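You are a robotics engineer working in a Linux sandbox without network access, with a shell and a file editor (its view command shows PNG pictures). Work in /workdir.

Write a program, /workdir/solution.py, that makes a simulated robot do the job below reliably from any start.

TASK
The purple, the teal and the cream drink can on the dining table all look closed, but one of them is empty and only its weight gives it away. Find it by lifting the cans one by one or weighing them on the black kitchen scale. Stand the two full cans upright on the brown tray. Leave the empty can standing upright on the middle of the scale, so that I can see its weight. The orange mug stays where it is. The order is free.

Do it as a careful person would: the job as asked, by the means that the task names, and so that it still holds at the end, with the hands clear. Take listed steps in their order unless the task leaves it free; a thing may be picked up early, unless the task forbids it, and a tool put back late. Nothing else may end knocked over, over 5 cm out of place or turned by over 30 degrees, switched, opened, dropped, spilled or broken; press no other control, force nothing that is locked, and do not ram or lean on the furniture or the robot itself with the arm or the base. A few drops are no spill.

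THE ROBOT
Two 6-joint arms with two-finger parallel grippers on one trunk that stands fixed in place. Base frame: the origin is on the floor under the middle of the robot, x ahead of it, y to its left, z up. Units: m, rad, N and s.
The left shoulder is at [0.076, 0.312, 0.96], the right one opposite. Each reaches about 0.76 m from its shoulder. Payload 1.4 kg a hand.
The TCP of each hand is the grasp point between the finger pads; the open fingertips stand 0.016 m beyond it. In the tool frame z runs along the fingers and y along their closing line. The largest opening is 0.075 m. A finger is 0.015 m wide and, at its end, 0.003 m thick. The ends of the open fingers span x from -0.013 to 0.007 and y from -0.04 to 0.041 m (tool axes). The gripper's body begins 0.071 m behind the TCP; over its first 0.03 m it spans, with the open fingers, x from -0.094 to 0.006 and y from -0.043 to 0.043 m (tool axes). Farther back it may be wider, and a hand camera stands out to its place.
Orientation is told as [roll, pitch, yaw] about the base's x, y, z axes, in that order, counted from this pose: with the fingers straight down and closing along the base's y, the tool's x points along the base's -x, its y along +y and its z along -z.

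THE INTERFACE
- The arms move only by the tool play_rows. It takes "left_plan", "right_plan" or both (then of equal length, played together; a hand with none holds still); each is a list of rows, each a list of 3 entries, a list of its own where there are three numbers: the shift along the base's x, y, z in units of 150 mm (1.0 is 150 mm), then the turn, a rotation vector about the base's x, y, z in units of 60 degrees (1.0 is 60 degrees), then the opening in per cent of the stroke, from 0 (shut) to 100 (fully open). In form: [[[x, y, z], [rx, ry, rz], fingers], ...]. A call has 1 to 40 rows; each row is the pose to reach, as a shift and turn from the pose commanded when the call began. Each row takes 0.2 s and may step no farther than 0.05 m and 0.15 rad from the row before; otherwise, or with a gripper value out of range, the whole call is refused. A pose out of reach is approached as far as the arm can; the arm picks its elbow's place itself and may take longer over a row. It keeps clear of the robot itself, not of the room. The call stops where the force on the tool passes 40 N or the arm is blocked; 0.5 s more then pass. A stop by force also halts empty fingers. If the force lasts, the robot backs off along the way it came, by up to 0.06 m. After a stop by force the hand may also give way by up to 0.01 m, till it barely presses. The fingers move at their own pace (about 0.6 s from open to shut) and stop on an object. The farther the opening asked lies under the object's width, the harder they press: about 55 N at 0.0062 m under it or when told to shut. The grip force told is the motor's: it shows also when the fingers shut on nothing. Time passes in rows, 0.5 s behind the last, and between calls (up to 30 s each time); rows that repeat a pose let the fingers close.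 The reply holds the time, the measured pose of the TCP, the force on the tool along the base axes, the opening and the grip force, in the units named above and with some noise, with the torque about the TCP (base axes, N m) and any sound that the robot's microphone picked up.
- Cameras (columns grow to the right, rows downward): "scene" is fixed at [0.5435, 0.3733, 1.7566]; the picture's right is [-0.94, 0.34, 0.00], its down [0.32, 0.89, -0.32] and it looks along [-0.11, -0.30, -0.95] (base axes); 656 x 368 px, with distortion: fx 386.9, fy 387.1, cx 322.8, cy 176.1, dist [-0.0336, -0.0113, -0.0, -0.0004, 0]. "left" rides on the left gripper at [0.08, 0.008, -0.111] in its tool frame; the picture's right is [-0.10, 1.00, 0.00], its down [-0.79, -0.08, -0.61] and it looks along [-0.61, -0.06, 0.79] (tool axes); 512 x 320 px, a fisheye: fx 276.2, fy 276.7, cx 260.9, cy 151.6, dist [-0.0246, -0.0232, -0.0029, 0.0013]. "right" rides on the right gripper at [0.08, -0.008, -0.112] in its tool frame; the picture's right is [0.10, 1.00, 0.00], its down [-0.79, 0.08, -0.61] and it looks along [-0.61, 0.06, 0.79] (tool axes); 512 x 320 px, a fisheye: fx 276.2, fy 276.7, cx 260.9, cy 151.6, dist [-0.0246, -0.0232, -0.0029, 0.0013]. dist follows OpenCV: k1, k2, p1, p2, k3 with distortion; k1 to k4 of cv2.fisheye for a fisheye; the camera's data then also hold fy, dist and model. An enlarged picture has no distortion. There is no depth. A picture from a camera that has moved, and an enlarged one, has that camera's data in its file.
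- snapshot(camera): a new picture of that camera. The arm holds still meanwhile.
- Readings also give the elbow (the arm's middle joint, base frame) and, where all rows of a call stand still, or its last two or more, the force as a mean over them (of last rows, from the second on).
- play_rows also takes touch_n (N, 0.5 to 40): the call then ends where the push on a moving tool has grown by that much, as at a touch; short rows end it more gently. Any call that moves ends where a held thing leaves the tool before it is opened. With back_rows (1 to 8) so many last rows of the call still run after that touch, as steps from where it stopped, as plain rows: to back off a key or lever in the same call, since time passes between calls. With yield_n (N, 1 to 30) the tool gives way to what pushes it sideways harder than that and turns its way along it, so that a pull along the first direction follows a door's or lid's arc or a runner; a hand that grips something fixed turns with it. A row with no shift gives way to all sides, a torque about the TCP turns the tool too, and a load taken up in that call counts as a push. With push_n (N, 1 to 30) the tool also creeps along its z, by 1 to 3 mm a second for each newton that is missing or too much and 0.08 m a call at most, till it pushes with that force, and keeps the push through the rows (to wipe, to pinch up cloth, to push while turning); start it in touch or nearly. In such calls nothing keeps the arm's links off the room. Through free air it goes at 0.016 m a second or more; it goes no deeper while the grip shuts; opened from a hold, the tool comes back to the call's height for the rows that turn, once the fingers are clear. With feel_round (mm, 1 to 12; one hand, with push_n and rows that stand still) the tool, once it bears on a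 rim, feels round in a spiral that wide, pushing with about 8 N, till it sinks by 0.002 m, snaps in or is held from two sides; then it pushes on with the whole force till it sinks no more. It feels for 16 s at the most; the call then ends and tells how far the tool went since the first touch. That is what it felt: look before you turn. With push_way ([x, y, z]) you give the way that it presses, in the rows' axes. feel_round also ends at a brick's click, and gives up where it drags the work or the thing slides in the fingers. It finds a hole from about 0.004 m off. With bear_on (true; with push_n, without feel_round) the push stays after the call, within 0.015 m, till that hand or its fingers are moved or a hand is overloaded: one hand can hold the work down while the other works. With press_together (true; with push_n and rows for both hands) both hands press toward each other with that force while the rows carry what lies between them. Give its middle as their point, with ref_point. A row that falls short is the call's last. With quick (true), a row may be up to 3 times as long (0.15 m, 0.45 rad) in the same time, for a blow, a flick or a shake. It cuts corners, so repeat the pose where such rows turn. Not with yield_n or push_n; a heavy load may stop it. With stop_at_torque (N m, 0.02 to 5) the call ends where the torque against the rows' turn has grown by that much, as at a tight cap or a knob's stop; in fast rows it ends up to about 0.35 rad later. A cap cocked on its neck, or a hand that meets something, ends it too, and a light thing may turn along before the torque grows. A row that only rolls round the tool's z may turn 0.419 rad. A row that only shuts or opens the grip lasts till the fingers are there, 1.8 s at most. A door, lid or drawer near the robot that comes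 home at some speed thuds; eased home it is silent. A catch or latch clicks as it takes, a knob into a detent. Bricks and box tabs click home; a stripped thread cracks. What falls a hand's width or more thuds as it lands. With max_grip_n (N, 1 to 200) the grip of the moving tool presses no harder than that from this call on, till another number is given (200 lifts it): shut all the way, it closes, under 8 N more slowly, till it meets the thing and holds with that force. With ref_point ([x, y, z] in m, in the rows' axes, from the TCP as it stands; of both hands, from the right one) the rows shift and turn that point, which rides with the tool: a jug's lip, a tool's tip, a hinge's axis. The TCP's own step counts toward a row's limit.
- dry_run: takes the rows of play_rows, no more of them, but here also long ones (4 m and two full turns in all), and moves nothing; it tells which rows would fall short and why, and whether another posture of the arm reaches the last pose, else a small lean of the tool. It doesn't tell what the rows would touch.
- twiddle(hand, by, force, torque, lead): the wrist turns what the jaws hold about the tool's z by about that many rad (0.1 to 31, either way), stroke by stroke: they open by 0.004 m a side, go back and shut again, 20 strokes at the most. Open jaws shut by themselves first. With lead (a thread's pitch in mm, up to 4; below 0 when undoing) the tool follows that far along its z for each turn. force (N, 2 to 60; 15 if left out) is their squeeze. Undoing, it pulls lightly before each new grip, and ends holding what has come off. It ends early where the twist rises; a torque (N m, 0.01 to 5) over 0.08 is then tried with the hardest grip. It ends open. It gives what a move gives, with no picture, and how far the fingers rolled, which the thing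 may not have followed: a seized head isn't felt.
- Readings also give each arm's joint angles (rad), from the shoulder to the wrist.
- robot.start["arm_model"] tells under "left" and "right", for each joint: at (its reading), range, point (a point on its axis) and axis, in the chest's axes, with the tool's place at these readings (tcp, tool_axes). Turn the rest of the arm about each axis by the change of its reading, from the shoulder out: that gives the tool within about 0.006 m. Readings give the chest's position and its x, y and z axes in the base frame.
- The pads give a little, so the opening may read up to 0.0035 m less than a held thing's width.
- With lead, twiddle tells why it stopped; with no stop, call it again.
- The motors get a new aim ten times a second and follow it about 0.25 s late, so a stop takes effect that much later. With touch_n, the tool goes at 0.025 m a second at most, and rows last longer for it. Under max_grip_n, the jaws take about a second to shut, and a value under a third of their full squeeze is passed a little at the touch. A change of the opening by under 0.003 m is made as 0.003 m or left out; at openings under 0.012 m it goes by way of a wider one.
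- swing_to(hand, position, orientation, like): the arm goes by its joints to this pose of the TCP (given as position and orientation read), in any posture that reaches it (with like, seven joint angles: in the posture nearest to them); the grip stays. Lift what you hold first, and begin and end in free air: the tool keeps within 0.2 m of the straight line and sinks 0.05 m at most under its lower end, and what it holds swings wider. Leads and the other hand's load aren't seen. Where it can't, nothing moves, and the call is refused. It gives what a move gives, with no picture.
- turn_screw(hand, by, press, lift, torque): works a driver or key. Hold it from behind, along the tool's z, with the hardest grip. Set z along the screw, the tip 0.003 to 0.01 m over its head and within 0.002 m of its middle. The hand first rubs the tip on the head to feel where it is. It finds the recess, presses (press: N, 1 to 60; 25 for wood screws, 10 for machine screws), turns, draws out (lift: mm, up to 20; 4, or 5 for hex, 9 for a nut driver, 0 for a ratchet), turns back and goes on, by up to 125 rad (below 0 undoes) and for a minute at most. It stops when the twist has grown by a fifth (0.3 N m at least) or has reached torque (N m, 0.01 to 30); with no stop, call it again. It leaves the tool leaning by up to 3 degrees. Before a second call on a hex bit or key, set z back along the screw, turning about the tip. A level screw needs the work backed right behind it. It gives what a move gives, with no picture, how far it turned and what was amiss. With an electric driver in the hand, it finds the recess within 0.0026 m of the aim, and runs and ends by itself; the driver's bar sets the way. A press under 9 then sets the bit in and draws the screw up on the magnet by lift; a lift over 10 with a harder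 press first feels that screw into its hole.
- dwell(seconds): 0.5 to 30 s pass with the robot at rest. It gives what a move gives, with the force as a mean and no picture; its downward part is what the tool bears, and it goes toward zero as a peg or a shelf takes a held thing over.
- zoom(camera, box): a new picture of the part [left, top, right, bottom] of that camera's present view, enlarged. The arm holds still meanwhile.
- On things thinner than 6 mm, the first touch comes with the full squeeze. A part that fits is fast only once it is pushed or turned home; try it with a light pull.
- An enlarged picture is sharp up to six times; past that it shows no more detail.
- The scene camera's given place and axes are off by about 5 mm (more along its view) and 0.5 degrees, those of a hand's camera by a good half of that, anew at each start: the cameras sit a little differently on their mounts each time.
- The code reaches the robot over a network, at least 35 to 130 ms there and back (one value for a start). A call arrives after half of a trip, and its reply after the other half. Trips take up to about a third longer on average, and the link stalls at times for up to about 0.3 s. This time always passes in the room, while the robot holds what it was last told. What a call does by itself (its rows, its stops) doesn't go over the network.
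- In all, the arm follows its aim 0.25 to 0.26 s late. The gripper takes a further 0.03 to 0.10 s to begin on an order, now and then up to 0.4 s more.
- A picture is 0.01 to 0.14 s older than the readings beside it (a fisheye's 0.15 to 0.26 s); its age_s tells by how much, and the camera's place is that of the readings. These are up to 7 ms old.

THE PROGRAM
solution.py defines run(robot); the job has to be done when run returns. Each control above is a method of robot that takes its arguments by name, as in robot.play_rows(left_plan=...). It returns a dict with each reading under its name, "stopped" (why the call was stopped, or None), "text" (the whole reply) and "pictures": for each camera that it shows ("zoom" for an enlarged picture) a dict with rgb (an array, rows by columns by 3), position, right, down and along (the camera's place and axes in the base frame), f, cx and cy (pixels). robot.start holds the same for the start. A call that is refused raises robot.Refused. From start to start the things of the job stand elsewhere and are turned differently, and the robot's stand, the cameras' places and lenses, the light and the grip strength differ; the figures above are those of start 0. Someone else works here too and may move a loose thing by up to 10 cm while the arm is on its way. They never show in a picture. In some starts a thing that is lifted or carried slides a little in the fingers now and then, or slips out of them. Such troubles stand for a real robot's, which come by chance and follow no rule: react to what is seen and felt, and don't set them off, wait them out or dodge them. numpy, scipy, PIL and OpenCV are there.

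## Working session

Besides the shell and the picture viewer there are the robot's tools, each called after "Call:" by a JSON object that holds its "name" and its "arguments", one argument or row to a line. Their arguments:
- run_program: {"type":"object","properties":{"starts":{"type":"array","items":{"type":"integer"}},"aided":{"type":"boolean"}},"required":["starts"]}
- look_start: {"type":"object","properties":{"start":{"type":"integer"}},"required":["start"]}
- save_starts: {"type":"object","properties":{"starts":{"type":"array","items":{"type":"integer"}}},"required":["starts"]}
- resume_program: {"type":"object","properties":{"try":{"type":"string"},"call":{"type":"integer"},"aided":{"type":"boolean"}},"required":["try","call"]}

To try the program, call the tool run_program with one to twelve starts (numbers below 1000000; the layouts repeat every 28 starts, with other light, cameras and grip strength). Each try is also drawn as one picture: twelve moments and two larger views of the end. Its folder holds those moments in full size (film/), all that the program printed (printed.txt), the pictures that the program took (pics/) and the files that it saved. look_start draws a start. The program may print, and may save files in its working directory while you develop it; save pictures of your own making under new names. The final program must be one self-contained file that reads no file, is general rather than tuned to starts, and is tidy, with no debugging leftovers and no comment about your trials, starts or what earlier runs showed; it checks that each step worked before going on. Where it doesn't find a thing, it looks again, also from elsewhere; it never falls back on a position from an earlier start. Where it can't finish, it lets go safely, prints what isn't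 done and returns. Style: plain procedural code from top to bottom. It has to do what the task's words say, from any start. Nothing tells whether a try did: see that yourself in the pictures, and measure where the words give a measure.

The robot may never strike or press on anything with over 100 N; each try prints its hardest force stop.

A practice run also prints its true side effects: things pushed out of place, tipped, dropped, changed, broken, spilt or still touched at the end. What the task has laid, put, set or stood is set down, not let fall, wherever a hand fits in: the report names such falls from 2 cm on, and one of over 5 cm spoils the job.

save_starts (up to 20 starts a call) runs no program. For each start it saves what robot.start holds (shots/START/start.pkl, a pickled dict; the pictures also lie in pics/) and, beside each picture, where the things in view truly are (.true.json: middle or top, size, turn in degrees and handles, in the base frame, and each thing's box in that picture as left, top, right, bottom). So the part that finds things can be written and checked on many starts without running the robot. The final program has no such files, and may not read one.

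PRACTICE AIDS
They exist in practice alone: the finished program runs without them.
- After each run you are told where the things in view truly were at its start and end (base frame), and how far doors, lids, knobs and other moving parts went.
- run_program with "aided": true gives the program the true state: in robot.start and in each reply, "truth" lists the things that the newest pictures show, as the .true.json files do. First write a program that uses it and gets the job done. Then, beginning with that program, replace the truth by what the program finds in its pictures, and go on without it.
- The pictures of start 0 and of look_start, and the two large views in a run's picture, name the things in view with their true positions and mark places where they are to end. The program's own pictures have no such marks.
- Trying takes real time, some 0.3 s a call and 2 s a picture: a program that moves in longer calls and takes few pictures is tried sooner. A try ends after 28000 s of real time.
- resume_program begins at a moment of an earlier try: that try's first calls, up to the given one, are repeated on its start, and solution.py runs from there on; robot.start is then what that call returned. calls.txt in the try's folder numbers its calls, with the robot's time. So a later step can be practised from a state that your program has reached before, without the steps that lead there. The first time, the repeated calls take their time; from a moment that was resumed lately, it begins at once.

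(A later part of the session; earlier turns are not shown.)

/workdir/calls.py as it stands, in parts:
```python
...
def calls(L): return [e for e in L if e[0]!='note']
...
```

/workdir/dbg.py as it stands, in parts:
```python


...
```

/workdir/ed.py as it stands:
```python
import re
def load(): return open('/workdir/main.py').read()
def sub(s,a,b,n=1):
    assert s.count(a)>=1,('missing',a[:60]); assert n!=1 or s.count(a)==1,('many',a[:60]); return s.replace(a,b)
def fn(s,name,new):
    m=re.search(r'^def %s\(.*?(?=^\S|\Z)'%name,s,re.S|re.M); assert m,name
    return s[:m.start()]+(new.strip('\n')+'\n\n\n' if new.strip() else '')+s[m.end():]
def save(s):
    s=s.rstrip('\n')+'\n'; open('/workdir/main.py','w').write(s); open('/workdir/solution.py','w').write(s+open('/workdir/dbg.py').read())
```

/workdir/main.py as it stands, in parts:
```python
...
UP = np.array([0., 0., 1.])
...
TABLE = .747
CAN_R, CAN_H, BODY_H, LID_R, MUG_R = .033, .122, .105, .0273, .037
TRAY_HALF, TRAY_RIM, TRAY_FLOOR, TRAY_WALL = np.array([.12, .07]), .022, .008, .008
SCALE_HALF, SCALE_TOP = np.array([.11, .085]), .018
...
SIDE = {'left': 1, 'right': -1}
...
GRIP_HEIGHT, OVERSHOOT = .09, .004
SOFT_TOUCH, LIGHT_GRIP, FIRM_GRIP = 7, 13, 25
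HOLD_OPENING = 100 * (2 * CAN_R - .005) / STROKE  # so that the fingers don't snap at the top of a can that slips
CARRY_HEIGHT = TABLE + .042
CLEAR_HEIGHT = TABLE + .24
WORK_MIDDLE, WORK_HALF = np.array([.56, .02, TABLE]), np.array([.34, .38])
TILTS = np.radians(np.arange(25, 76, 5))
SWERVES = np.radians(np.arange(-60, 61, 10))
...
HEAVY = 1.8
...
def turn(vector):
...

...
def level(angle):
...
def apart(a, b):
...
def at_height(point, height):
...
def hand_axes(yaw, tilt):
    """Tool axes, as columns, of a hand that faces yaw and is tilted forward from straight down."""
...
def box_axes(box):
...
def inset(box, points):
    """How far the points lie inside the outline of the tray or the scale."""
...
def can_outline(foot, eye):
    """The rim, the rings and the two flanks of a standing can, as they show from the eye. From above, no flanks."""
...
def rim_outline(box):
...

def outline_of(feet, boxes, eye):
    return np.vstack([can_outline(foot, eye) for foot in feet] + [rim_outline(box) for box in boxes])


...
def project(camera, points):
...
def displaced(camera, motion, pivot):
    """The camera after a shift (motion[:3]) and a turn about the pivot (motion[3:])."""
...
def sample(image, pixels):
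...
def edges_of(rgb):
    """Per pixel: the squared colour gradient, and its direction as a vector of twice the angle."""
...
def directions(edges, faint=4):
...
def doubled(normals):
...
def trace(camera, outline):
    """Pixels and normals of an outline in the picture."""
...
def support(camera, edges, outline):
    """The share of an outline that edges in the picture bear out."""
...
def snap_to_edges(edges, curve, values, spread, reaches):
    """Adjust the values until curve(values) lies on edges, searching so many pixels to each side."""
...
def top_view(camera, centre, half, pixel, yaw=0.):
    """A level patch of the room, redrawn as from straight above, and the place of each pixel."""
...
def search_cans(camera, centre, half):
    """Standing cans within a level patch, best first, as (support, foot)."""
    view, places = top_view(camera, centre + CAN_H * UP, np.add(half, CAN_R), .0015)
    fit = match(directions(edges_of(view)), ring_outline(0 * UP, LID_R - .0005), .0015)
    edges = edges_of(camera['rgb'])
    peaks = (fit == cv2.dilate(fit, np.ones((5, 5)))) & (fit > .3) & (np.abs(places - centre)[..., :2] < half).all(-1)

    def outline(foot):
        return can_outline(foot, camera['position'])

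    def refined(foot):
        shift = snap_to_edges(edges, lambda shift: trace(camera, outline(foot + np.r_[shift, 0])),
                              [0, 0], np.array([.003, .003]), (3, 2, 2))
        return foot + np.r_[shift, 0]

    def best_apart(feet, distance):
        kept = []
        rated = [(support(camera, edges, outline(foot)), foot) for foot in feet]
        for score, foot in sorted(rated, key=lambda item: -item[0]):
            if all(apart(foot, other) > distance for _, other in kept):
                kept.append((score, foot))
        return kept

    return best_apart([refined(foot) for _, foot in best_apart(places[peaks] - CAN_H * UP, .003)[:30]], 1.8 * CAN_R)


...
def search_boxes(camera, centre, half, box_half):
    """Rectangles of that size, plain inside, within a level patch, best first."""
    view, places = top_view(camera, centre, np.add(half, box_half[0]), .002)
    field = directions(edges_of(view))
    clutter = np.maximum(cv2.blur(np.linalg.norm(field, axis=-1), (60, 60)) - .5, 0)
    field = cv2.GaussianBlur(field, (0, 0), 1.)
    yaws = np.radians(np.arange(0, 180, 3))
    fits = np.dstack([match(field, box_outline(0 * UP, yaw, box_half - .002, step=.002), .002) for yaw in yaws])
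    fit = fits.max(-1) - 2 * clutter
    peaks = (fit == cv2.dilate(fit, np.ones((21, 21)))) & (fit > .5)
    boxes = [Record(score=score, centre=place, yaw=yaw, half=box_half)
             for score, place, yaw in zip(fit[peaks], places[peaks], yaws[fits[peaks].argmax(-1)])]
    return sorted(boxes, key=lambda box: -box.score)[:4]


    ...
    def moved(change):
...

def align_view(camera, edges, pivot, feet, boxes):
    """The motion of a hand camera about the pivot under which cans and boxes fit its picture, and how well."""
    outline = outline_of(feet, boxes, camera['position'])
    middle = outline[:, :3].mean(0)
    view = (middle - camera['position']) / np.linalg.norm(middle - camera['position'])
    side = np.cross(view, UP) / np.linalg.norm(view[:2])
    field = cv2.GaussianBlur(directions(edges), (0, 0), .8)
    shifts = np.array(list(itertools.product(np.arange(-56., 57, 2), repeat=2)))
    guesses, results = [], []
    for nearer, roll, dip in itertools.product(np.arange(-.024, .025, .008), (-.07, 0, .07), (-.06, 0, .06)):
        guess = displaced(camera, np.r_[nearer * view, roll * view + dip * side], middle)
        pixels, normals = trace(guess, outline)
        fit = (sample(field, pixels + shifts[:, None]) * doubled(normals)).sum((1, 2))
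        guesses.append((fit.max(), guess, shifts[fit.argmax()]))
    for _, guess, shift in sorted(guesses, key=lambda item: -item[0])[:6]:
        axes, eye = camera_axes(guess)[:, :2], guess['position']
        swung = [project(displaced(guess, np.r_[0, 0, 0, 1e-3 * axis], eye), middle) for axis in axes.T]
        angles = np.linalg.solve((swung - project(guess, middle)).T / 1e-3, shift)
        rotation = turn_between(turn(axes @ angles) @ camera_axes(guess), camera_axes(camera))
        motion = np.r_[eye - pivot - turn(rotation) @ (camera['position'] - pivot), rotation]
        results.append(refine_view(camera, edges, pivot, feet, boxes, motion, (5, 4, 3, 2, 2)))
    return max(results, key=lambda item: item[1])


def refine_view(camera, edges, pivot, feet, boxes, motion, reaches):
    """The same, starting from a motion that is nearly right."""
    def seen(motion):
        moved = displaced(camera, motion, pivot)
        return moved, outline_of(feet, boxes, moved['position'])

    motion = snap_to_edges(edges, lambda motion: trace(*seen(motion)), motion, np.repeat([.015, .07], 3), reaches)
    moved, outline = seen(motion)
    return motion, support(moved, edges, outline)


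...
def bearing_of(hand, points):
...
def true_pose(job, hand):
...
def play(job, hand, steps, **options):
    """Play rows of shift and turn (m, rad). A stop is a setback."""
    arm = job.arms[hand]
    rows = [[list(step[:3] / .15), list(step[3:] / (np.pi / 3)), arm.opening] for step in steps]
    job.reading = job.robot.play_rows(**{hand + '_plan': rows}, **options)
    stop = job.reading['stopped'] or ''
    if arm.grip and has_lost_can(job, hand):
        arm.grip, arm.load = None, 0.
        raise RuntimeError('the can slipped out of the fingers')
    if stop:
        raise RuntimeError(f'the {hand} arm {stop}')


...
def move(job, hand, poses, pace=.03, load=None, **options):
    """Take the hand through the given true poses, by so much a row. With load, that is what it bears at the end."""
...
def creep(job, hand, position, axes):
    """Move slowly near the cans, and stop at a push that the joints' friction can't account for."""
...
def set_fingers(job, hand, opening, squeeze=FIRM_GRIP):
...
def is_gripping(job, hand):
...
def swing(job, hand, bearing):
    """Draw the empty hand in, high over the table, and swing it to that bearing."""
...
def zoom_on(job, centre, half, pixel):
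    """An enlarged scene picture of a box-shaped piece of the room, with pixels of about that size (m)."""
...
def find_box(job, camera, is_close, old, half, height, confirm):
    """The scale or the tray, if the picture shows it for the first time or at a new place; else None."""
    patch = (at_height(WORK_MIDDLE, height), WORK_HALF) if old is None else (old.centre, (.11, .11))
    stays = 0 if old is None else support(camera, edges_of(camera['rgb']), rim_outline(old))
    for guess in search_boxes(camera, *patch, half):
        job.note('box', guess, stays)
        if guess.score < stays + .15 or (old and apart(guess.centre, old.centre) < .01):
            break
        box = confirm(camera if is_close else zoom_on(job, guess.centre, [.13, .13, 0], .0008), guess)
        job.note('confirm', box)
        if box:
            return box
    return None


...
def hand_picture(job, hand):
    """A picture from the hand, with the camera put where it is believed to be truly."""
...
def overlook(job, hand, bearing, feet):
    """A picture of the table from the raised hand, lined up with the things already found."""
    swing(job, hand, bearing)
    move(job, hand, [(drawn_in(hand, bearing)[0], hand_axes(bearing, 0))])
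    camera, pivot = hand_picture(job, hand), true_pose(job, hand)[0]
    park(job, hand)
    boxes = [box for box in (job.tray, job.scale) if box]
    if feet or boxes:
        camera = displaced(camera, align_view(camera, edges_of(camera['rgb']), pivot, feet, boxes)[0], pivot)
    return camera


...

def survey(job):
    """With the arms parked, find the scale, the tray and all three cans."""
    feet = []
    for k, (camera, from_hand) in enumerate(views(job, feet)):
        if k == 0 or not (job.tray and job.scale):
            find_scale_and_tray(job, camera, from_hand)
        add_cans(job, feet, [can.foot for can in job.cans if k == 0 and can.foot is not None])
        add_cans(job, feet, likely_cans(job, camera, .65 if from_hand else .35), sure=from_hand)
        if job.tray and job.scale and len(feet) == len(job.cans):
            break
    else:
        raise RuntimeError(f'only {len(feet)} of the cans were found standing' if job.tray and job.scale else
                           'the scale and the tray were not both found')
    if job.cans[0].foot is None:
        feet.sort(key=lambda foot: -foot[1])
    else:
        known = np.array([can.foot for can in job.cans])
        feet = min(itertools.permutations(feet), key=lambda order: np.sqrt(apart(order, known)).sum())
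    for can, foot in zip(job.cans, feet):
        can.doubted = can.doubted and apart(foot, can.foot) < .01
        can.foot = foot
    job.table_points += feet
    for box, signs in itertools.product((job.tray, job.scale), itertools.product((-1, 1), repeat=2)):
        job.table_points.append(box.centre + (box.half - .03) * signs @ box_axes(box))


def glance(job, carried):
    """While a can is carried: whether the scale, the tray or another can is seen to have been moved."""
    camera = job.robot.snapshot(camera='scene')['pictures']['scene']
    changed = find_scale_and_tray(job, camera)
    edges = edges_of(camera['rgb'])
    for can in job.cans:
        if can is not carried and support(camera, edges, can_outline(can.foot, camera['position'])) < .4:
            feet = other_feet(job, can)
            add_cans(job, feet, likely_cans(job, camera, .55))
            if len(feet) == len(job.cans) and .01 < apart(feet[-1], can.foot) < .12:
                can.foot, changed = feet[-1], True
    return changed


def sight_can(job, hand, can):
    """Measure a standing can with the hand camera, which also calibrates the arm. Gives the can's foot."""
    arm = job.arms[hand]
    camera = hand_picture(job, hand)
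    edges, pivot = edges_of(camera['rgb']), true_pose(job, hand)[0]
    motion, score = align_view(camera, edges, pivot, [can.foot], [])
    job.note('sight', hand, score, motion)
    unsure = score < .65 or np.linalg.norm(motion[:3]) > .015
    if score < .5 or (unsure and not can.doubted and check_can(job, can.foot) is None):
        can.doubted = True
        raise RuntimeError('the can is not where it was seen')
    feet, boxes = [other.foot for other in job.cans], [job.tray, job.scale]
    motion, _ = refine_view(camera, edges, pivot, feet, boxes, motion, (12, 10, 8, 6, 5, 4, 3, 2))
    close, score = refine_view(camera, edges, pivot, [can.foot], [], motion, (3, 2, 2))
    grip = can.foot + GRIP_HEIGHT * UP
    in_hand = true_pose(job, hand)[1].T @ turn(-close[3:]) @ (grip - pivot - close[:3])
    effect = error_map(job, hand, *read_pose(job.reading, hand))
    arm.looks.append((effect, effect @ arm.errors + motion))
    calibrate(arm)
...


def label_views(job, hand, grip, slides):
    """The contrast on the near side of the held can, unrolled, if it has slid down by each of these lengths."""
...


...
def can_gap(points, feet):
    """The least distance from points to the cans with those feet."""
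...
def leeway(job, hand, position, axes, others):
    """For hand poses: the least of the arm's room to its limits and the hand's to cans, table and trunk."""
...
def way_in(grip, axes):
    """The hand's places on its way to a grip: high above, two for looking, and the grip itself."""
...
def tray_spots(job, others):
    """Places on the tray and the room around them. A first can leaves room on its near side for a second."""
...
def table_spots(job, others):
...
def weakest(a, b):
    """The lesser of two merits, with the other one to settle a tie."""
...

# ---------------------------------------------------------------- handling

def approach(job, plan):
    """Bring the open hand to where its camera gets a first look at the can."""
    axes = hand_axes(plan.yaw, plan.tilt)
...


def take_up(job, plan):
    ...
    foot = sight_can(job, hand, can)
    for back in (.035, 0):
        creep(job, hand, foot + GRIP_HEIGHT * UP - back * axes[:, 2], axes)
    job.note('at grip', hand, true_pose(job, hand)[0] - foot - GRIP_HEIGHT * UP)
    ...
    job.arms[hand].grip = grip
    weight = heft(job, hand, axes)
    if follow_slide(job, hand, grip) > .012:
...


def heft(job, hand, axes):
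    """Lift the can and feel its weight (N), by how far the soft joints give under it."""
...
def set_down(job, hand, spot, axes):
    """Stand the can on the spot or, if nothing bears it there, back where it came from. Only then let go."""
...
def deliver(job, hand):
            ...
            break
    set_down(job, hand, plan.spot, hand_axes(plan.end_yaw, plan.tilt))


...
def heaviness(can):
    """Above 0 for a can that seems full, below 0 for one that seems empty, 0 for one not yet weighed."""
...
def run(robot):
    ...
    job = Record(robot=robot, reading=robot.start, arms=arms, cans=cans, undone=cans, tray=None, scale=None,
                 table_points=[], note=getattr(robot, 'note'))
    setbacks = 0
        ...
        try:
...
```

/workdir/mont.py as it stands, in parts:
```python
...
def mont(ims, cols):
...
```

```bash
cd /workdir && cp main.py exp/main_before_lying.py && cat > e17.py <<'E'
from ed import *
s=load()
s=sub(s,"CAN_R, CAN_H, BODY_H, LID_R, MUG_R = .033, .122, .105, .0273, .037\n","CAN_R, CAN_H, BODY_H, LABEL_HALF, LID_R, MUG_R = .033, .122, .105, .0445, .0273, .037\n")
s=sub(s,"SOFT_TOUCH, LIGHT_GRIP, FIRM_GRIP = 7, 13, 25\n","SOFT_TOUCH, PIVOT_GRIP, LIGHT_GRIP, FIRM_GRIP = 7, 9, 13, 25\n")
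s=sub(s,"CLEAR_HEIGHT = TABLE + .24\n","CLEAR_HEIGHT = TABLE + .24\nHANG_HEIGHT, HANG_ANGLE = TABLE + .135, .44\n")
s=fn(s,'outline_of','''
def outline_of(feet, boxes):
    """The outline of standing cans and of boxes, as a function of the place that they are seen from."""
    return lambda eye: np.vstack([can_outline(foot, eye) for foot in feet] + [rim_outline(box) for box in boxes])


def lying_outline(centre, axis, eye):
    """The flanks of a lying can and the two ends of its label, as they show from the eye."""
    side = np.cross(axis, eye - centre)
    side /= np.linalg.norm(side)
    front, angle = np.cross(side, axis), np.linspace(-1.1, 1.1, 18)[:, None]
    ring = CAN_R * (np.cos(angle) * front + np.sin(angle) * side)
    flank = np.linspace(-LABEL_HALF, LABEL_HALF, 36)[:, None] * axis
    parts = []
    for sign in (-1, 1):
        parts.append(np.hstack([centre + sign * CAN_R * side + flank, axis + 0 * flank]))
        parts.append(np.hstack([centre + sign * LABEL_HALF * axis + ring, np.cross(axis, ring) / CAN_R]))
    return np.vstack(parts)
''')
s=sub(s,'''def align_view(camera, edges, pivot, feet, boxes):
    """The motion of a hand camera about the pivot under which cans and boxes fit its picture, and how well."""
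    outline = outline_of(feet, boxes, camera['position'])
''','''def as_lying_can(camera, guess):
    """The middle and the axis of a lying can, if a close picture shows one there; else None."""
    def pose(change):
        return guess.centre + np.r_[change[:2], 0], level(guess.yaw + change[2])

    edges, eye = edges_of(camera['rgb']), camera['position']
    found = pose(snap_to_edges(edges, lambda change: trace(camera, lying_outline(*pose(change), eye)),
                               [0, 0, 0], np.array([.005, .005, .1]), (10, 8, 6, 4, 3, 2)))
    return found if support(camera, edges, lying_outline(*found, eye)) > .6 else None


def align_view(camera, edges, pivot, outline_from):
    """The motion of a hand camera about the pivot under which an outline fits its picture, and how well."""
    outline = outline_from(camera['position'])
''')
s=sub(s,"refine_view(camera, edges, pivot, feet, boxes, motion, (5, 4, 3, 2, 2))","refine_view(camera, edges, pivot, outline_from, motion, (5, 4, 3, 2, 2))")
s=sub(s,"def refine_view(camera, edges, pivot, feet, boxes, motion, reaches):","def refine_view(camera, edges, pivot, outline_from, motion, reaches):")
s=sub(s,"return moved, outline_of(feet, boxes, moved['position'])","return moved, outline_from(moved['position'])")
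s=sub(s,"""        camera = displaced(camera, align_view(camera, edges_of(camera['rgb']), pivot, feet, boxes)[0], pivot)
""","""        motion, _ = align_view(camera, edges_of(camera['rgb']), pivot, outline_of(feet, boxes))
        camera = displaced(camera, motion, pivot)
""")
s=sub(s,"align_view(camera, edges, pivot, [can.foot], [])","align_view(camera, edges, pivot, outline_of([can.foot], []))")
s=sub(s,"""    feet, boxes = [other.foot for other in job.cans], [job.tray, job.scale]
    motion, _ = refine_view(camera, edges, pivot, feet, boxes, motion, (12, 10, 8, 6, 5, 4, 3, 2))
    close, score = refine_view(camera, edges, pivot, [can.foot], [], motion, (3, 2, 2))
""","""    everything = outline_of([other.foot for other in job.cans], [job.tray, job.scale])
    motion, _ = refine_view(camera, edges, pivot, everything, motion, (12, 10, 8, 6, 5, 4, 3, 2))
    close, score = refine_view(camera, edges, pivot, outline_of([can.foot], []), motion, (3, 2, 2))
""")
s=sub(s,"""        arm.grip, arm.load = None, 0.
""","""        arm.grip.can.foot = at_height(true_pose(job, hand)[0], TABLE)
        arm.grip, arm.load = None, 0.
""")
s=sub(s,'''"""With the arms parked, find the scale, the tray and all three cans."""''','''"""With the arms parked, find the scale, the tray and the standing cans. Gives the feet of these."""''')
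s=sub(s,"""            break
    else:
        raise RuntimeError(f'only {len(feet)} of the cans were found standing' if job.tray and job.scale else
                           'the scale and the tray were not both found')
    if job.cans[0].foot is None:
""",'''            break
    if not (job.tray and job.scale):
        raise RuntimeError('the scale and the tray were not both found')
    job.table_points += feet
    for box, signs in itertools.product((job.tray, job.scale), itertools.product((-1, 1), repeat=2)):
        job.table_points.append(box.centre + (box.half - .03) * signs @ box_axes(box))
    return feet


def tell_cans_apart(job, feet):
    """Give each can the foot that lies nearest to where it last stood."""
    if job.cans[0].foot is None:
''')
s=sub(s,"""        can.foot = foot
    job.table_points += feet
    for box, signs in itertools.product((job.tray, job.scale), itertools.product((-1, 1), repeat=2)):
        job.table_points.append(box.centre + (box.half - .03) * signs @ box_axes(box))
""",'''        can.foot = foot


def find_fallen_can(job, feet):
    """A missing can that lies on its side, its middle, and the way of its top, which is away from where it stood."""
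    missing = [can for can in job.cans if can.foot is not None and all(apart(can.foot, foot) > .02 for foot in feet)]
    for can in missing:
        patch = at_height(can.foot, TABLE + CAN_R + TRAY_FLOOR / 2)
        camera = zoom_on(job, patch, [.3, .3, 0], .0013)
        for guess in search_boxes(camera, patch, (.25, .25), np.array([LABEL_HALF, CAN_R]) + .002):
            found = as_lying_can(zoom_on(job, guess.centre, [.09, .09, 0], .001), guess)
            job.note('lying', guess, found)
            if found and all(apart(found[0], foot) > 1.8 * CAN_R for foot in feet):
                centre, axis = found
                can = min(missing, key=lambda can: apart(can.foot, centre))
                axis *= np.sign((centre - can.foot) @ axis)
                can.foot = at_height(centre - CAN_H / 2 * axis, TABLE)
                return can, centre, axis
    raise RuntimeError(f'only {len(feet)} of the cans were found')
''')
s=sub(s,'''def label_views(job''','''def sight_fallen_can(job, hand, centre, axis):
    """Measure the middle and the axis of a lying can with the hand camera."""
    camera, pivot = hand_picture(job, hand), true_pose(job, hand)[0]
    motion, score = align_view(camera, edges_of(camera['rgb']), pivot, lambda eye: lying_outline(centre, axis, eye))
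    job.note('sight', hand, score, motion)
    if score < .5:
        raise RuntimeError('the fallen can is not where it was seen')
    return pivot + turn(-motion[3:]) @ (centre - pivot - motion[:3]), turn(-motion[3:]) @ axis


def label_views(job''')
s=sub(s,'''# ---------------------------------------------------------------- handling
''','''def plan_standing_up(job, grip, axis, others):
    """The best way to lift a lying can at that point and stand it nearby. A turn of the hand ends its swing."""
    spots, room = (np.concatenate(parts) for parts in zip(table_spots(job, others), tray_spots(job, others)))
    share = np.linspace(0, 1, 5)[:, None]
    way = at_height(grip, HANG_HEIGHT) + share[..., None] * (spots - grip) * [1, 1, 0]
    room = np.minimum(room, can_gap(way - GRIP_HEIGHT * UP, others)[1:].min(0) - CAN_R)
    plans = [Record(merit=-1)]
    for hand, facing, tilt in itertools.product(SIDE, (1, -1), np.radians(np.arange(-10, 46, 5))):
        yaw = np.arctan2(*(facing * axis)[1::-1])
        swerve = np.cos(yaw - bearing_of(hand, grip))
        if swerve > -.1 and len(spots):
            axes, end_tilt = hand_axes(yaw, tilt), tilt + facing * max(HANG_ANGLE, .07 - facing * tilt)
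            here = min(leeway(job, hand, place, axes, others) for place in way_in(grip + TRAY_RIM * UP, axes))
            there = leeway(job, hand, way, hand_axes(yaw, tilt + share * (end_tilt - tilt)), others).min(0)
            merit = weakest(here, weakest(there, room)) - .03 * apart(spots, grip) + .003 * (swerve - 1 - tilt ** 2)
            plans.append(Record(hand=hand, yaw=yaw, tilt=tilt, end_tilt=end_tilt, spot=spots[merit.argmax()],
                                merit=merit.max()))
    return max(plans, key=lambda plan: plan.merit)


# ---------------------------------------------------------------- handling
''')
s=fn(s,'approach','''
def approach(job, plan, grip):
    """Bring the open hand to where its camera gets a first look at the place of the grip."""
    axes = hand_axes(plan.yaw, plan.tilt)
    high, far, _, _ = way_in(grip, axes)
    swing(job, plan.hand, bearing_of(plan.hand, high))
    move(job, plan.hand, [(high, axes)])
    creep(job, plan.hand, far, axes)


def close_on(job, hand, grip, axes, squeeze):
    """Bring the fingers round the can at that point, and close them on it gently."""
    for back in (.035, 0):
        creep(job, hand, grip - back * axes[:, 2], axes)
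    job.note('at grip', hand, true_pose(job, hand)[0] - grip)
    set_fingers(job, hand, 0, SOFT_TOUCH)
    set_fingers(job, hand, HOLD_OPENING, squeeze)
    if not is_gripping(job, hand):
        raise RuntimeError('the fingers shut on nothing')


def note_grip(job, hand, foot, **details):
    """Note that the hand now holds an upright can with its foot there, and how the can looks from the hand."""
    position, axes = true_pose(job, hand)
    grip = job.arms[hand].grip = Record(foot=axes.T @ (foot - position), up=axes.T @ UP, **details)
    grip.label = label_views(job, hand, grip, [0])[0]
    return grip
''')
s=s.replace("approach(job, plan)\n","approach(job, plan, can.foot + GRIP_HEIGHT * UP)\n")
a=s.index("    for back in (.035, 0):\n        creep(job, hand, foot + GRIP"); b=s.index("    weight = heft(job, hand, axes)")
s=s[:a]+"""    close_on(job, hand, foot + GRIP_HEIGHT * UP, axes, LIGHT_GRIP)
    grip = note_grip(job, hand, foot, can=can, origin=foot, yaw=plan.yaw, tilt=plan.tilt)
"""+s[b:]
s=sub(s,"set_down(job, hand, plan.spot, hand_axes(plan.end_yaw, plan.tilt))",'''set_down(job, hand, plan.spot, hand_axes(plan.end_yaw, grip.tilt))


def stand_up(job, feet):
    """Lift a fallen can lightly by its top end, so that its weight swings it upright, and stand it down."""
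    can, centre, axis = find_fallen_can(job, feet)
    plan = plan_standing_up(job, centre + (GRIP_HEIGHT - CAN_H / 2) * axis, axis, feet)
    job.note('standup', plan, centre, axis)
    if plan.merit < -.005 or heaviness(can) < 0:
        raise RuntimeError('the fallen can cannot be stood up')
    hand, axes = plan.hand, hand_axes(plan.yaw, plan.tilt)
    approach(job, plan, centre + (GRIP_HEIGHT - CAN_H / 2) * axis)
    centre, axis = sight_fallen_can(job, hand, centre, axis)
    grip = centre + (GRIP_HEIGHT - CAN_H / 2) * axis
    close_on(job, hand, grip, axes, PIVOT_GRIP)
    move(job, hand, [(at_height(grip, HANG_HEIGHT), axes)], .004, load=2 * HEAVY)
    axes = hand_axes(plan.yaw, plan.end_tilt)
    move(job, hand, [(at_height(plan.spot, HANG_HEIGHT), axes)], .006)
    foot = true_pose(job, hand)[0] - GRIP_HEIGHT * UP
    note_grip(job, hand, foot, can=can, origin=plan.spot, yaw=plan.yaw, tilt=plan.end_tilt)
    set_down(job, hand, plan.spot, axes)''')
s=sub(s,"""    survey(job)
    on_scale""","""    feet = survey(job)
    if len(feet) < len(job.cans):
        stand_up(job, feet)
        return
    tell_cans_apart(job, feet)
    on_scale""")
save(s)
E
python e17.py && cat > dbg_rim.py <<'E'


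# ================= practice wrapper: lets one full can go over the tray's rim
_run = run
def run(robot):
    import pickle, traceback, copy
    log = []; rng = np.random.default_rng(int(abs(robot.start['left_position'][0]) * 1e5))
    st = Record(last=robot.start, done=False, depth=rng.uniform(-.025, .028), tray=None, ups=0)
    class Spy:
        start = robot.start
        Refused = robot.Refused
        def note(self, *a):
            log.append(('note', copy.deepcopy(a)))
            if a[0] == 'standup': st.ups += 1
            if a[0] == 'plans' and st.done or st.ups > 2: raise SystemExit
        def __getattr__(self, name):
            def call(**kw):
                drop = False
                for t in st.last.get('truth', []):
                    if 'tray' in t['name']: st.tray = Record(centre=np.array(t['centre']), yaw=np.radians(t['yaw']), half=TRAY_HALF)
                h = 'left' if 'left_plan' in kw else 'right'
                if name == 'play_rows' and not st.done and kw[h + '_plan'][0][2] == HOLD_OPENING and st.last[h + '_gripper_force'] > 17:
                    rows = kw[h + '_plan']; p = np.array(st.last[h + '_position'])
                    c = min([np.array(t['centre']) for t in st.last['truth'] if t['name'].endswith(' can')], key=lambda c: apart(c, p))
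                    ins = inset(st.tray, c + .15 * np.array([r[0] for r in rows]))
                    if ins.max() > st.depth:
                        k = int((ins > st.depth).argmax())
                        rows = rows[:k + 4] + [rows[-1]] * max(0, k + 4 - len(rows))
                        kw = {h + '_plan': [[r[0], r[1], r[2] if i < k else 92] for i, r in enumerate(rows[:40])]}; drop = st.done = True
                r = getattr(robot, name)(**kw)
                if drop: r = dict(r, stopped='the held thing left the tool'); print('dropped at depth %.3f' % st.depth)
                log.append((name, kw, r))
                if 'left_position' in r and 'truth' in r: st.last = r
                return r
            return call
    log.append(('start', {}, robot.start))
    try: _run(Spy())
    except SystemExit: pass
    except Exception: print(traceback.format_exc()[-900:])
    finally: pickle.dump(log, open('log.pkl', 'wb'))
E
cat main.py dbg_rim.py > solution.py; python -c "import solution"; awk 'length>120' main.py; python - <<'E'
from calls import *
from main import *
C=calls(load(32,207)); print([t for t in C[0][2]['truth'] if 'tray' in t['name']]); print(C[61][2].keys())
for run,s,ns,c in ((32,207,(72,81,86,96),[.53,.1,.784]),):
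  C=calls(load(run,s))
  for n in ns:
    cam=list(C[n][2]['pictures'].values())[0]
    for g in search_boxes(cam,np.array(c),(.25,.25),np.array([LABEL_HALF, CAN_R]) + .002): print(n,round(g.score,2),g.centre,np.degrees(g.yaw).round(),as_lying_can(cam,g))
E
```

```text
        job.note('carried', hand, true_pose(job, hand)[0] + true_pose(job, hand)[1] @ grip.foot - at_height(stretch[-1], height))
[{'name': 'amenity tray', 'centre': [0.65, 0.165, 0.758], 'size': [0.24, 0.14, 0.022], 'yaw': -164.0, 'tilt': 0, 'foot_top_z': [0.747, 0.769]}]
dict_keys(['stopped', 'text', 'taken', 'truth', 'pictures'])
72 0.57 [0.466 0.092 0.784] 15.0 (array([0.458, 0.091, 0.784]), array([0.96 , 0.279, 0.   ]))
72 0.57 [0.598 0.124 0.784] 15.0 None
72 0.56 [ 0.42  -0.098  0.784] 120.0 None
81 0.57 [0.598 0.124 0.784] 15.0 None
81 0.55 [0.462 0.092 0.784] 15.0 (array([0.456, 0.09 , 0.784]), array([0.962, 0.273, 0.   ]))
81 0.53 [ 0.42  -0.098  0.784] 123.0 None
86 0.6 [0.598 0.124 0.784] 15.0 None
86 0.56 [0.462 0.092 0.784] 15.0 (array([0.457, 0.09 , 0.784]), array([0.962, 0.271, 0.   ]))
86 0.54 [ 0.42  -0.098  0.784] 120.0 None
96 0.58 [0.598 0.124 0.784] 15.0 None
96 0.56 [0.462 0.092 0.784] 15.0 (array([0.457, 0.09 , 0.784]), array([0.962, 0.274, 0.   ]))
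96 0.53 [ 0.42  -0.098  0.784] 120.0 None
```

```bash
cd /workdir && cat > e18.py <<'E'
from ed import *
s=load()
s=sub(s,"(fit > .5)\n","(fit > .3)\n")
s=sub(s,"return sorted(boxes, key=lambda box: -box.score)[:4]","return sorted(boxes, key=lambda box: -box.score)")
s=sub(s,"for guess in search_boxes(camera, *patch, half):","for guess in search_boxes(camera, *patch, half)[:4]:")
s=sub(s,"if guess.score < stays + .15 or","if guess.score < max(.5, stays + .15) or")
s=fn(s,'as_lying_can','''
def search_lying_cans(camera, centre, half):
    """Lying cans within a level patch, best first, as (support, middle, axis)."""
    edges, eye = edges_of(camera['rgb']), camera['position']

    def refined(box):
        def pose(change):
            return box.centre + np.r_[change[:2], 0], level(box.yaw + change[2])

        found = pose(snap_to_edges(edges, lambda change: trace(camera, lying_outline(*pose(change), eye)),
                                   [0, 0, 0], np.array([.005, .005, .1]), (8, 6, 4, 3, 2)))
        return (support(camera, edges, lying_outline(*found, eye)), *found)

    guesses = search_boxes(camera, centre, half, np.array([LABEL_HALF, CAN_R]) + .002)[:20]
    return sorted(map(refined, guesses), key=lambda item: -item[0])
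''')
s=fn(s,'find_fallen_can','''
def find_fallen_can(job, feet):
    """A missing can that lies on its side, its middle, and the way of its top, which is away from where it stood."""
    missing = [can for can in job.cans if can.foot is not None and all(apart(can.foot, foot) > .02 for foot in feet)]
    for patch in [at_height(can.foot, TABLE + CAN_R + TRAY_FLOOR / 2) for can in missing]:
        for score, centre, axis in search_lying_cans(zoom_on(job, patch, [.3, .3, 0], .0013), patch, (.25, .25)):
            job.note('lying', score, centre, axis)
            if score > .62 and all(apart(centre, foot) > 1.8 * CAN_R for foot in feet):
                can = min(missing, key=lambda can: apart(can.foot, centre))
                axis *= np.sign((centre - can.foot) @ axis)
                can.foot = at_height(centre - CAN_H / 2 * axis, TABLE)
                return can, centre, axis
    raise RuntimeError(f'only {len(feet)} of the cans were found')
''')
save(s)
E
python e18.py; cat main.py dbg_rim.py > solution.py; python - <<'E'
from calls import *
from main import *
import time
for run,s,c in ((32,207,[.55,.1,.784]),(25,239,[.52,.23,.784]),(25,236,[.45,.05,.784])):
  C=calls(load(run,s)); k=0
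  for n,e in enumerate(C):
    if n>dict([(207,70),(239,36),(236,128)])[s] and e[0]=='zoom':
      cam=e[2]['pictures']['zoom']
      if cam['f']<1400 and k<4:
        k+=1; t=time.time()
        print(s,n,[(round(float(a),2),b[:2].round(3).tolist(),int(np.degrees(np.arctan2(x[1],x[0])))) for a,b,x in search_lying_cans(cam,np.array(c),(.25,.25))[:3]],round(time.time()-t,1))
E
```

```text
207 81 [(0.84, [0.457, 0.09], 15), (0.63, [0.726, 0.295], 92), (0.45, [0.719, 0.149], 16)] 0.9
207 86 [(0.82, [0.457, 0.09], 15), (0.44, [0.453, 0.277], 0), (0.43, [0.331, 0.21], 0)] 0.8
207 91 [(0.65, [0.725, 0.295], 93), (0.42, [0.721, 0.15], 16), (0.37, [0.548, 0.034], 4)] 0.8
207 96 [(0.83, [0.457, 0.09], 15), (0.45, [0.718, 0.149], 16), (0.39, [0.469, -0.093], 89)] 0.8
239 45 [(0.58, [0.249, 0.128], 89), (0.54, [0.581, 0.066], 179), (0.51, [0.468, 0.236], 0)] 0.8
239 49 [(0.54, [0.581, 0.067], 0), (0.53, [0.584, 0.137], 177), (0.51, [0.621, 0.067], -179)] 0.8
239 51 [(0.55, [0.581, 0.066], 179), (0.51, [0.623, 0.069], 177), (0.49, [0.781, 0.31], 93)] 0.8
239 55 [(0.57, [0.338, 0.236], 0), (0.54, [0.581, 0.066], 0), (0.52, [0.584, 0.137], 177)] 0.8
236 137 [(0.66, [0.252, -0.111], 90), (0.63, [0.251, -0.022], 90), (0.63, [0.253, -0.088], 91)] 0.8
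236 142 [(0.66, [0.252, -0.111], 90), (0.63, [0.253, -0.088], 91), (0.56, [0.252, 0.0], 91)] 0.8
236 146 [(0.52, [0.352, -0.199], 0), (0.49, [0.626, 0.321], 179), (0.45, [0.607, -0.085], 151)] 0.8
236 151 [(0.86, [0.251, -0.111], 88), (0.76, [0.251, -0.089], 89), (0.73, [0.251, -0.023], 90)] 0.8
```

```bash
cd /workdir && python - <<'E'
from calls import *
from main import *
from mont import mont
C=calls(load(25,239)); ims=[]
sc=[e[2]['pictures']['scene'] for e in C if e[0]=='snapshot' and 'scene' in e[2]['pictures']]
print(len(sc))
for cam in (sc[0],sc[2],C[45][2]['pictures']['zoom'],C[49][2]['pictures']['zoom']):
    v,_=top_view(cam,np.array([.56,.2,.785]),(.15,.15),.001); ims.append(v[::-1,:,::-1])
d=np.abs(ims[0].astype(int)-ims[1]).astype(np.uint8); ims.append(cv2.convertScaleAbs(d,alpha=3))
cv2.imwrite('pics/lying3.png',mont(ims,5))
E
```

```text
7
```

View /workdir/pics/lying3.png

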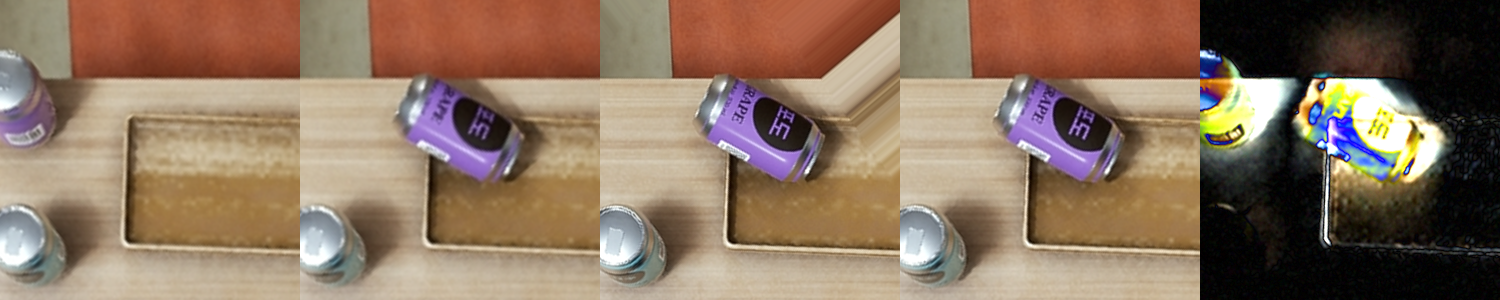

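```bash
cd /workdir && cat > e19.py <<'E'
from ed import *
s=load()
s=fn(s,'search_lying_cans','''
def snap_lying_can(camera, guess):
    """The lying can that fits the picture best about there, as (support, middle, axis). It may rest on a rim."""
    edges, eye = edges_of(camera['rgb']), camera['position']

    def pose(change):
        axis = np.cos(change[3]) * level(guess.yaw + change[2]) + np.sin(change[3]) * UP
        return guess.centre + np.r_[change[:2], .04 * abs(axis[2])], axis

    fits = []
    for shift, pitch in itertools.product((-.012, 0, .012), (-.25, 0, .25)):
        found = pose(snap_to_edges(edges, lambda change: trace(camera, lying_outline(*pose(change), eye)),
                                   np.r_[shift * level(guess.yaw)[:2], 0, pitch], np.array([.01, .01, .1, .1]),
                                   (8, 6, 4, 3, 2)))
        fits.append((support(camera, edges, lying_outline(*found, eye)), *found))
    return max(fits, key=lambda fit: fit[0])
''')
s=fn(s,'find_fallen_can','''
def find_fallen_can(job, feet):
    """Where the scene has changed: a lying can, its middle, and the way of its top, away from where it stood."""
    missing = [can for can in job.cans if can.foot is not None and all(apart(can.foot, foot) > .02 for foot in feet)]
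    scene = job.robot.snapshot(camera='scene')['pictures']['scene']
    change = dict(scene, rgb=np.clip(128. + scene['rgb'] - job.all_standing['rgb'], 0, 255).astype(np.uint8))
    guesses = search_boxes(change, WORK_MIDDLE + CAN_R * UP, WORK_HALF, np.array([LABEL_HALF, CAN_R]) + .002)
    for guess in guesses[:4] if missing else ():
        score, centre, axis = snap_lying_can(zoom_on(job, guess.centre, [.1, .1, 0], .0011), guess)
        job.note('lying', guess.score, score, centre, axis)
        if score > .62 and all(apart(centre, foot) > 1.8 * CAN_R for foot in feet):
            can = min(missing, key=lambda can: apart(can.foot, centre))
            axis *= np.sign((centre - at_height(can.foot, centre[2])) @ axis)
            can.foot = at_height(centre - CAN_H / 2 * axis, TABLE)
            return can, centre, axis
    raise RuntimeError(f'only {len(feet)} of the cans were found')
''')
s=sub(s,"""        if k == 0 or not (job.tray and job.scale):
""","""        if k == 0:
            scene = camera
        if k == 0 or not (job.tray and job.scale):
""")
s=sub(s,"""        if job.tray and job.scale and len(feet) == len(job.cans):
            break
""","""        if job.tray and job.scale and len(feet) == len(job.cans):
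            job.all_standing = scene
            break
""")
s=sub(s,"table_points=[], note","table_points=[], all_standing=robot.start['pictures']['scene'], note")
save(s)
E
python e19.py; cat main.py dbg_rim.py > solution.py; python - <<'E'
from calls import *
from main import *
import time
for run,s in ((32,207),(25,239),(25,236)):
  C=calls(load(run,s)); 
  sc=[(n,e[2]['pictures']['scene']) for n,e in enumerate(C) if e[0]=='snapshot' and 'scene' in e[2]['pictures']]
  k={207:35,239:3,236:95}[s]; old=[c for n,c in sc if n>k][0] if s!=236 else [c for n,c in sc if n<105][-1]; new=sc[-1][1]
  change=dict(new,rgb=np.clip(128.+new['rgb']-old['rgb'],0,255).astype(np.uint8))
  G=search_boxes(change, WORK_MIDDLE + CAN_R * UP, WORK_HALF, np.array([LABEL_HALF, CAN_R]) + .002)
  Z=[e[2]['pictures']['zoom'] for e in C[sc[-1][0]:] if e[0]=='zoom']
  for g in G[:4]:
    z=max([z for z in Z if z['f']<1400],key=lambda z:-np.abs(project(z,g.centre)-np.array(z['rgb'].shape[1::-1])/2).max())
    t=time.time(); print(s,round(g.score,2),g.centre,np.degrees(g.yaw).round(),snap_lying_can(z,g),round(time.time()-t,1))
E
```

```text
207 0.52 [0.466 0.092 0.78 ] 15.0 (np.float64(0.8389697835556518), array([0.455, 0.09 , 0.783]), array([ 0.96 ,  0.271, -0.068])) 0.1
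207 0.49 [0.35  0.128 0.78 ] 75.0 (np.float64(-0.0041161367593000285), array([0.35 , 0.117, 0.781]), array([0.225, 0.974, 0.026])) 0.1
207 0.42 [0.344 0.102 0.78 ] 84.0 (np.float64(0.02272689483355476), array([0.348, 0.114, 0.781]), array([ 0.128,  0.991, -0.026])) 0.1
207 0.32 [0.442 0.154 0.78 ] 18.0 (np.float64(0.26096425469389456), array([0.444, 0.155, 0.78 ]), array([ 0.96 ,  0.28 , -0.008])) 0.1
239 0.6 [0.418 0.26  0.78 ] 117.0 (np.float64(0.024379777870236582), array([0.416, 0.283, 0.785]), array([-0.506,  0.852, -0.136])) 0.1
239 0.44 [0.584 0.136 0.78 ] 177.0 (np.float64(0.5329862071791988), array([0.59 , 0.138, 0.781]), array([-0.999,  0.037,  0.033])) 0.1
239 0.33 [0.734 0.14  0.78 ] 93.0 (np.float64(0.29491890441518503), array([0.734, 0.138, 0.78 ]), array([0.036, 0.999, 0.005])) 0.1
239 0.32 [0.732 0.182 0.78 ] 87.0 (np.float64(0.38703241266253613), array([0.735, 0.178, 0.78 ]), array([0.037, 0.999, 0.009])) 0.1
236 0.56 [ 0.374 -0.052  0.78 ] 120.0 (np.float64(-0.008038024043695921), array([ 0.377, -0.062,  0.782]), array([-0.509,  0.86 ,  0.043])) 0.1
```

```bash
cd /workdir && cat > e20.py <<'E'
from ed import *
s=load()
s=sub(s,"(fit > .3)\n    boxes","(fit > .5)\n    boxes")
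s=sub(s,"return sorted(boxes, key=lambda box: -box.score)\n","return sorted(boxes, key=lambda box: -box.score)[:4]\n")
s=sub(s,"for guess in search_boxes(camera, *patch, half)[:4]:","for guess in search_boxes(camera, *patch, half):")
s=sub(s,"if guess.score < max(.5, stays + .15) or","if guess.score < stays + .15 or")
s=fn(s,'snap_lying_can','''
def changed_places(camera, earlier):
    """Places just above the table where two scene pictures differ over about a can's area, most marked first."""
    change = np.minimum(cv2.absdiff(camera['rgb'], earlier['rgb']).max(-1) / np.float32(50), 1)
    view, places = top_view(dict(camera, rgb=change), WORK_MIDDLE + CAN_R * UP, WORK_HALF, .004)
    view = cv2.GaussianBlur(view, (0, 0), 6)
    peaks = (view == cv2.dilate(view, np.ones((9, 9)))) & (view > .3)
    return places[peaks][np.argsort(-view[peaks])[:5]]


def search_lying_can(camera, place):
    """The lying can that fits a close picture best near that place: support, middle, axis. It may rest on a rim."""
    edges, eye = edges_of(camera['rgb']), camera['position']

    def pose(values):
        axis = np.cos(values[3]) * level(values[2]) + np.sin(values[3]) * UP
        return place + np.r_[values[:2], .04 * abs(axis[2])], axis

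    def curve(values):
        return trace(camera, lying_outline(*pose(values), eye))

    field = cv2.GaussianBlur(directions(edges), (0, 0), 1.2)
    shifts = np.array(list(itertools.product(*2 * [np.arange(-.042, .043, .003)], [0])))
    pixel_shifts = project(camera, place + shifts) - project(camera, place)
    fits = []
    for angles in itertools.product(np.radians(np.arange(0, 180, 5)), (-.25, 0, .25)):
        pixels, normals = curve(np.r_[0, 0, angles])
        fit = (sample(field, pixels + pixel_shifts[:, None]) * doubled(normals)).sum((1, 2))
        fits.append((fit.max(), np.r_[shifts[fit.argmax(), :2], angles]))
    start = max(fits, key=lambda item: item[0])[1]
    centre, axis = pose(start + snap_to_edges(edges, lambda change: curve(start + change), np.zeros(4),
                                              np.array([.004, .004, .06, .1]), (4, 3, 2)))
    return support(camera, edges, lying_outline(centre, axis, eye)), centre, axis
''')
s=fn(s,'find_fallen_can','''
def find_fallen_can(job, feet):
    """Where the scene has changed: a lying can, its middle, and the way of its top, away from where it stood."""
    missing = [can for can in job.cans if can.foot is not None and all(apart(can.foot, foot) > .02 for foot in feet)]
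    scene = job.robot.snapshot(camera='scene')['pictures']['scene']
    for place in changed_places(scene, job.all_standing) if missing else ():
        score, centre, axis = search_lying_can(zoom_on(job, place, [.12, .12, 0], .0012), place)
        job.note('lying', score, place, centre, axis)
        if score > .62 and all(apart(centre, foot) > 1.8 * CAN_R for foot in feet):
            can = min(missing, key=lambda can: apart(can.foot, centre))
            axis *= np.sign((centre - at_height(can.foot, centre[2])) @ axis)
            can.foot = at_height(centre - CAN_H / 2 * axis, TABLE)
            return can, centre, axis
    raise RuntimeError(f'only {len(feet)} of the cans were found')
''')
save(s)
E
python e20.py; cat main.py dbg_rim.py > solution.py; python - <<'E'
from calls import *
from main import *
import time
for run,s in ((32,207),(25,239),(25,236)):
  C=calls(load(run,s)); 
  sc=[(n,e[2]['pictures']['scene']) for n,e in enumerate(C) if e[0]=='snapshot' and 'scene' in e[2]['pictures']]
  k={207:35,239:3,236:95}[s]; old=[c for n,c in sc if n>k][0] if s!=236 else [c for n,c in sc if n<105][-1]; new=sc[-1][1]
  Z=[e[2]['pictures']['zoom'] for e in C[sc[-1][0]:] if e[0]=='zoom']
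  for g in changed_places(new,old):
    z=max([z for z in Z if z['f']<1400],key=lambda z:-np.abs(project(z,g)-np.array(z['rgb'].shape[1::-1])/2).max())
    t=time.time(); print(s,g,search_lying_can(z,g),round(time.time()-t,1))
E
```

```text
207 [0.46  0.096 0.78 ] (np.float64(0.8389000462762966), array([0.455, 0.09 , 0.783]), array([ 0.96 ,  0.27 , -0.068])) 0.3
207 [0.356 0.136 0.78 ] (np.float64(0.3241136296907606), array([0.32 , 0.157, 0.78 ]), array([ 0.003,  1.   , -0.001])) 0.2
239 [0.576 0.216 0.78 ] (np.float64(0.8395360654586733), array([0.566, 0.218, 0.795]), array([-0.85 ,  0.374,  0.371])) 0.2
239 [0.44 0.24 0.78] (np.float64(0.5589667817818101), array([0.484, 0.234, 0.789]), array([-0.969,  0.078, -0.236])) 0.2
236 [ 0.376 -0.032  0.78 ] (np.float64(0.2552659143131007), array([ 0.333, -0.075,  0.79 ]), array([0.968, 0.076, 0.24 ])) 0.2
236 [ 0.32  -0.196  0.78 ] (np.float64(0.4934953563133082), array([ 0.326, -0.195,  0.792]), array([-0.95 ,  0.115,  0.289])) 0.2
```

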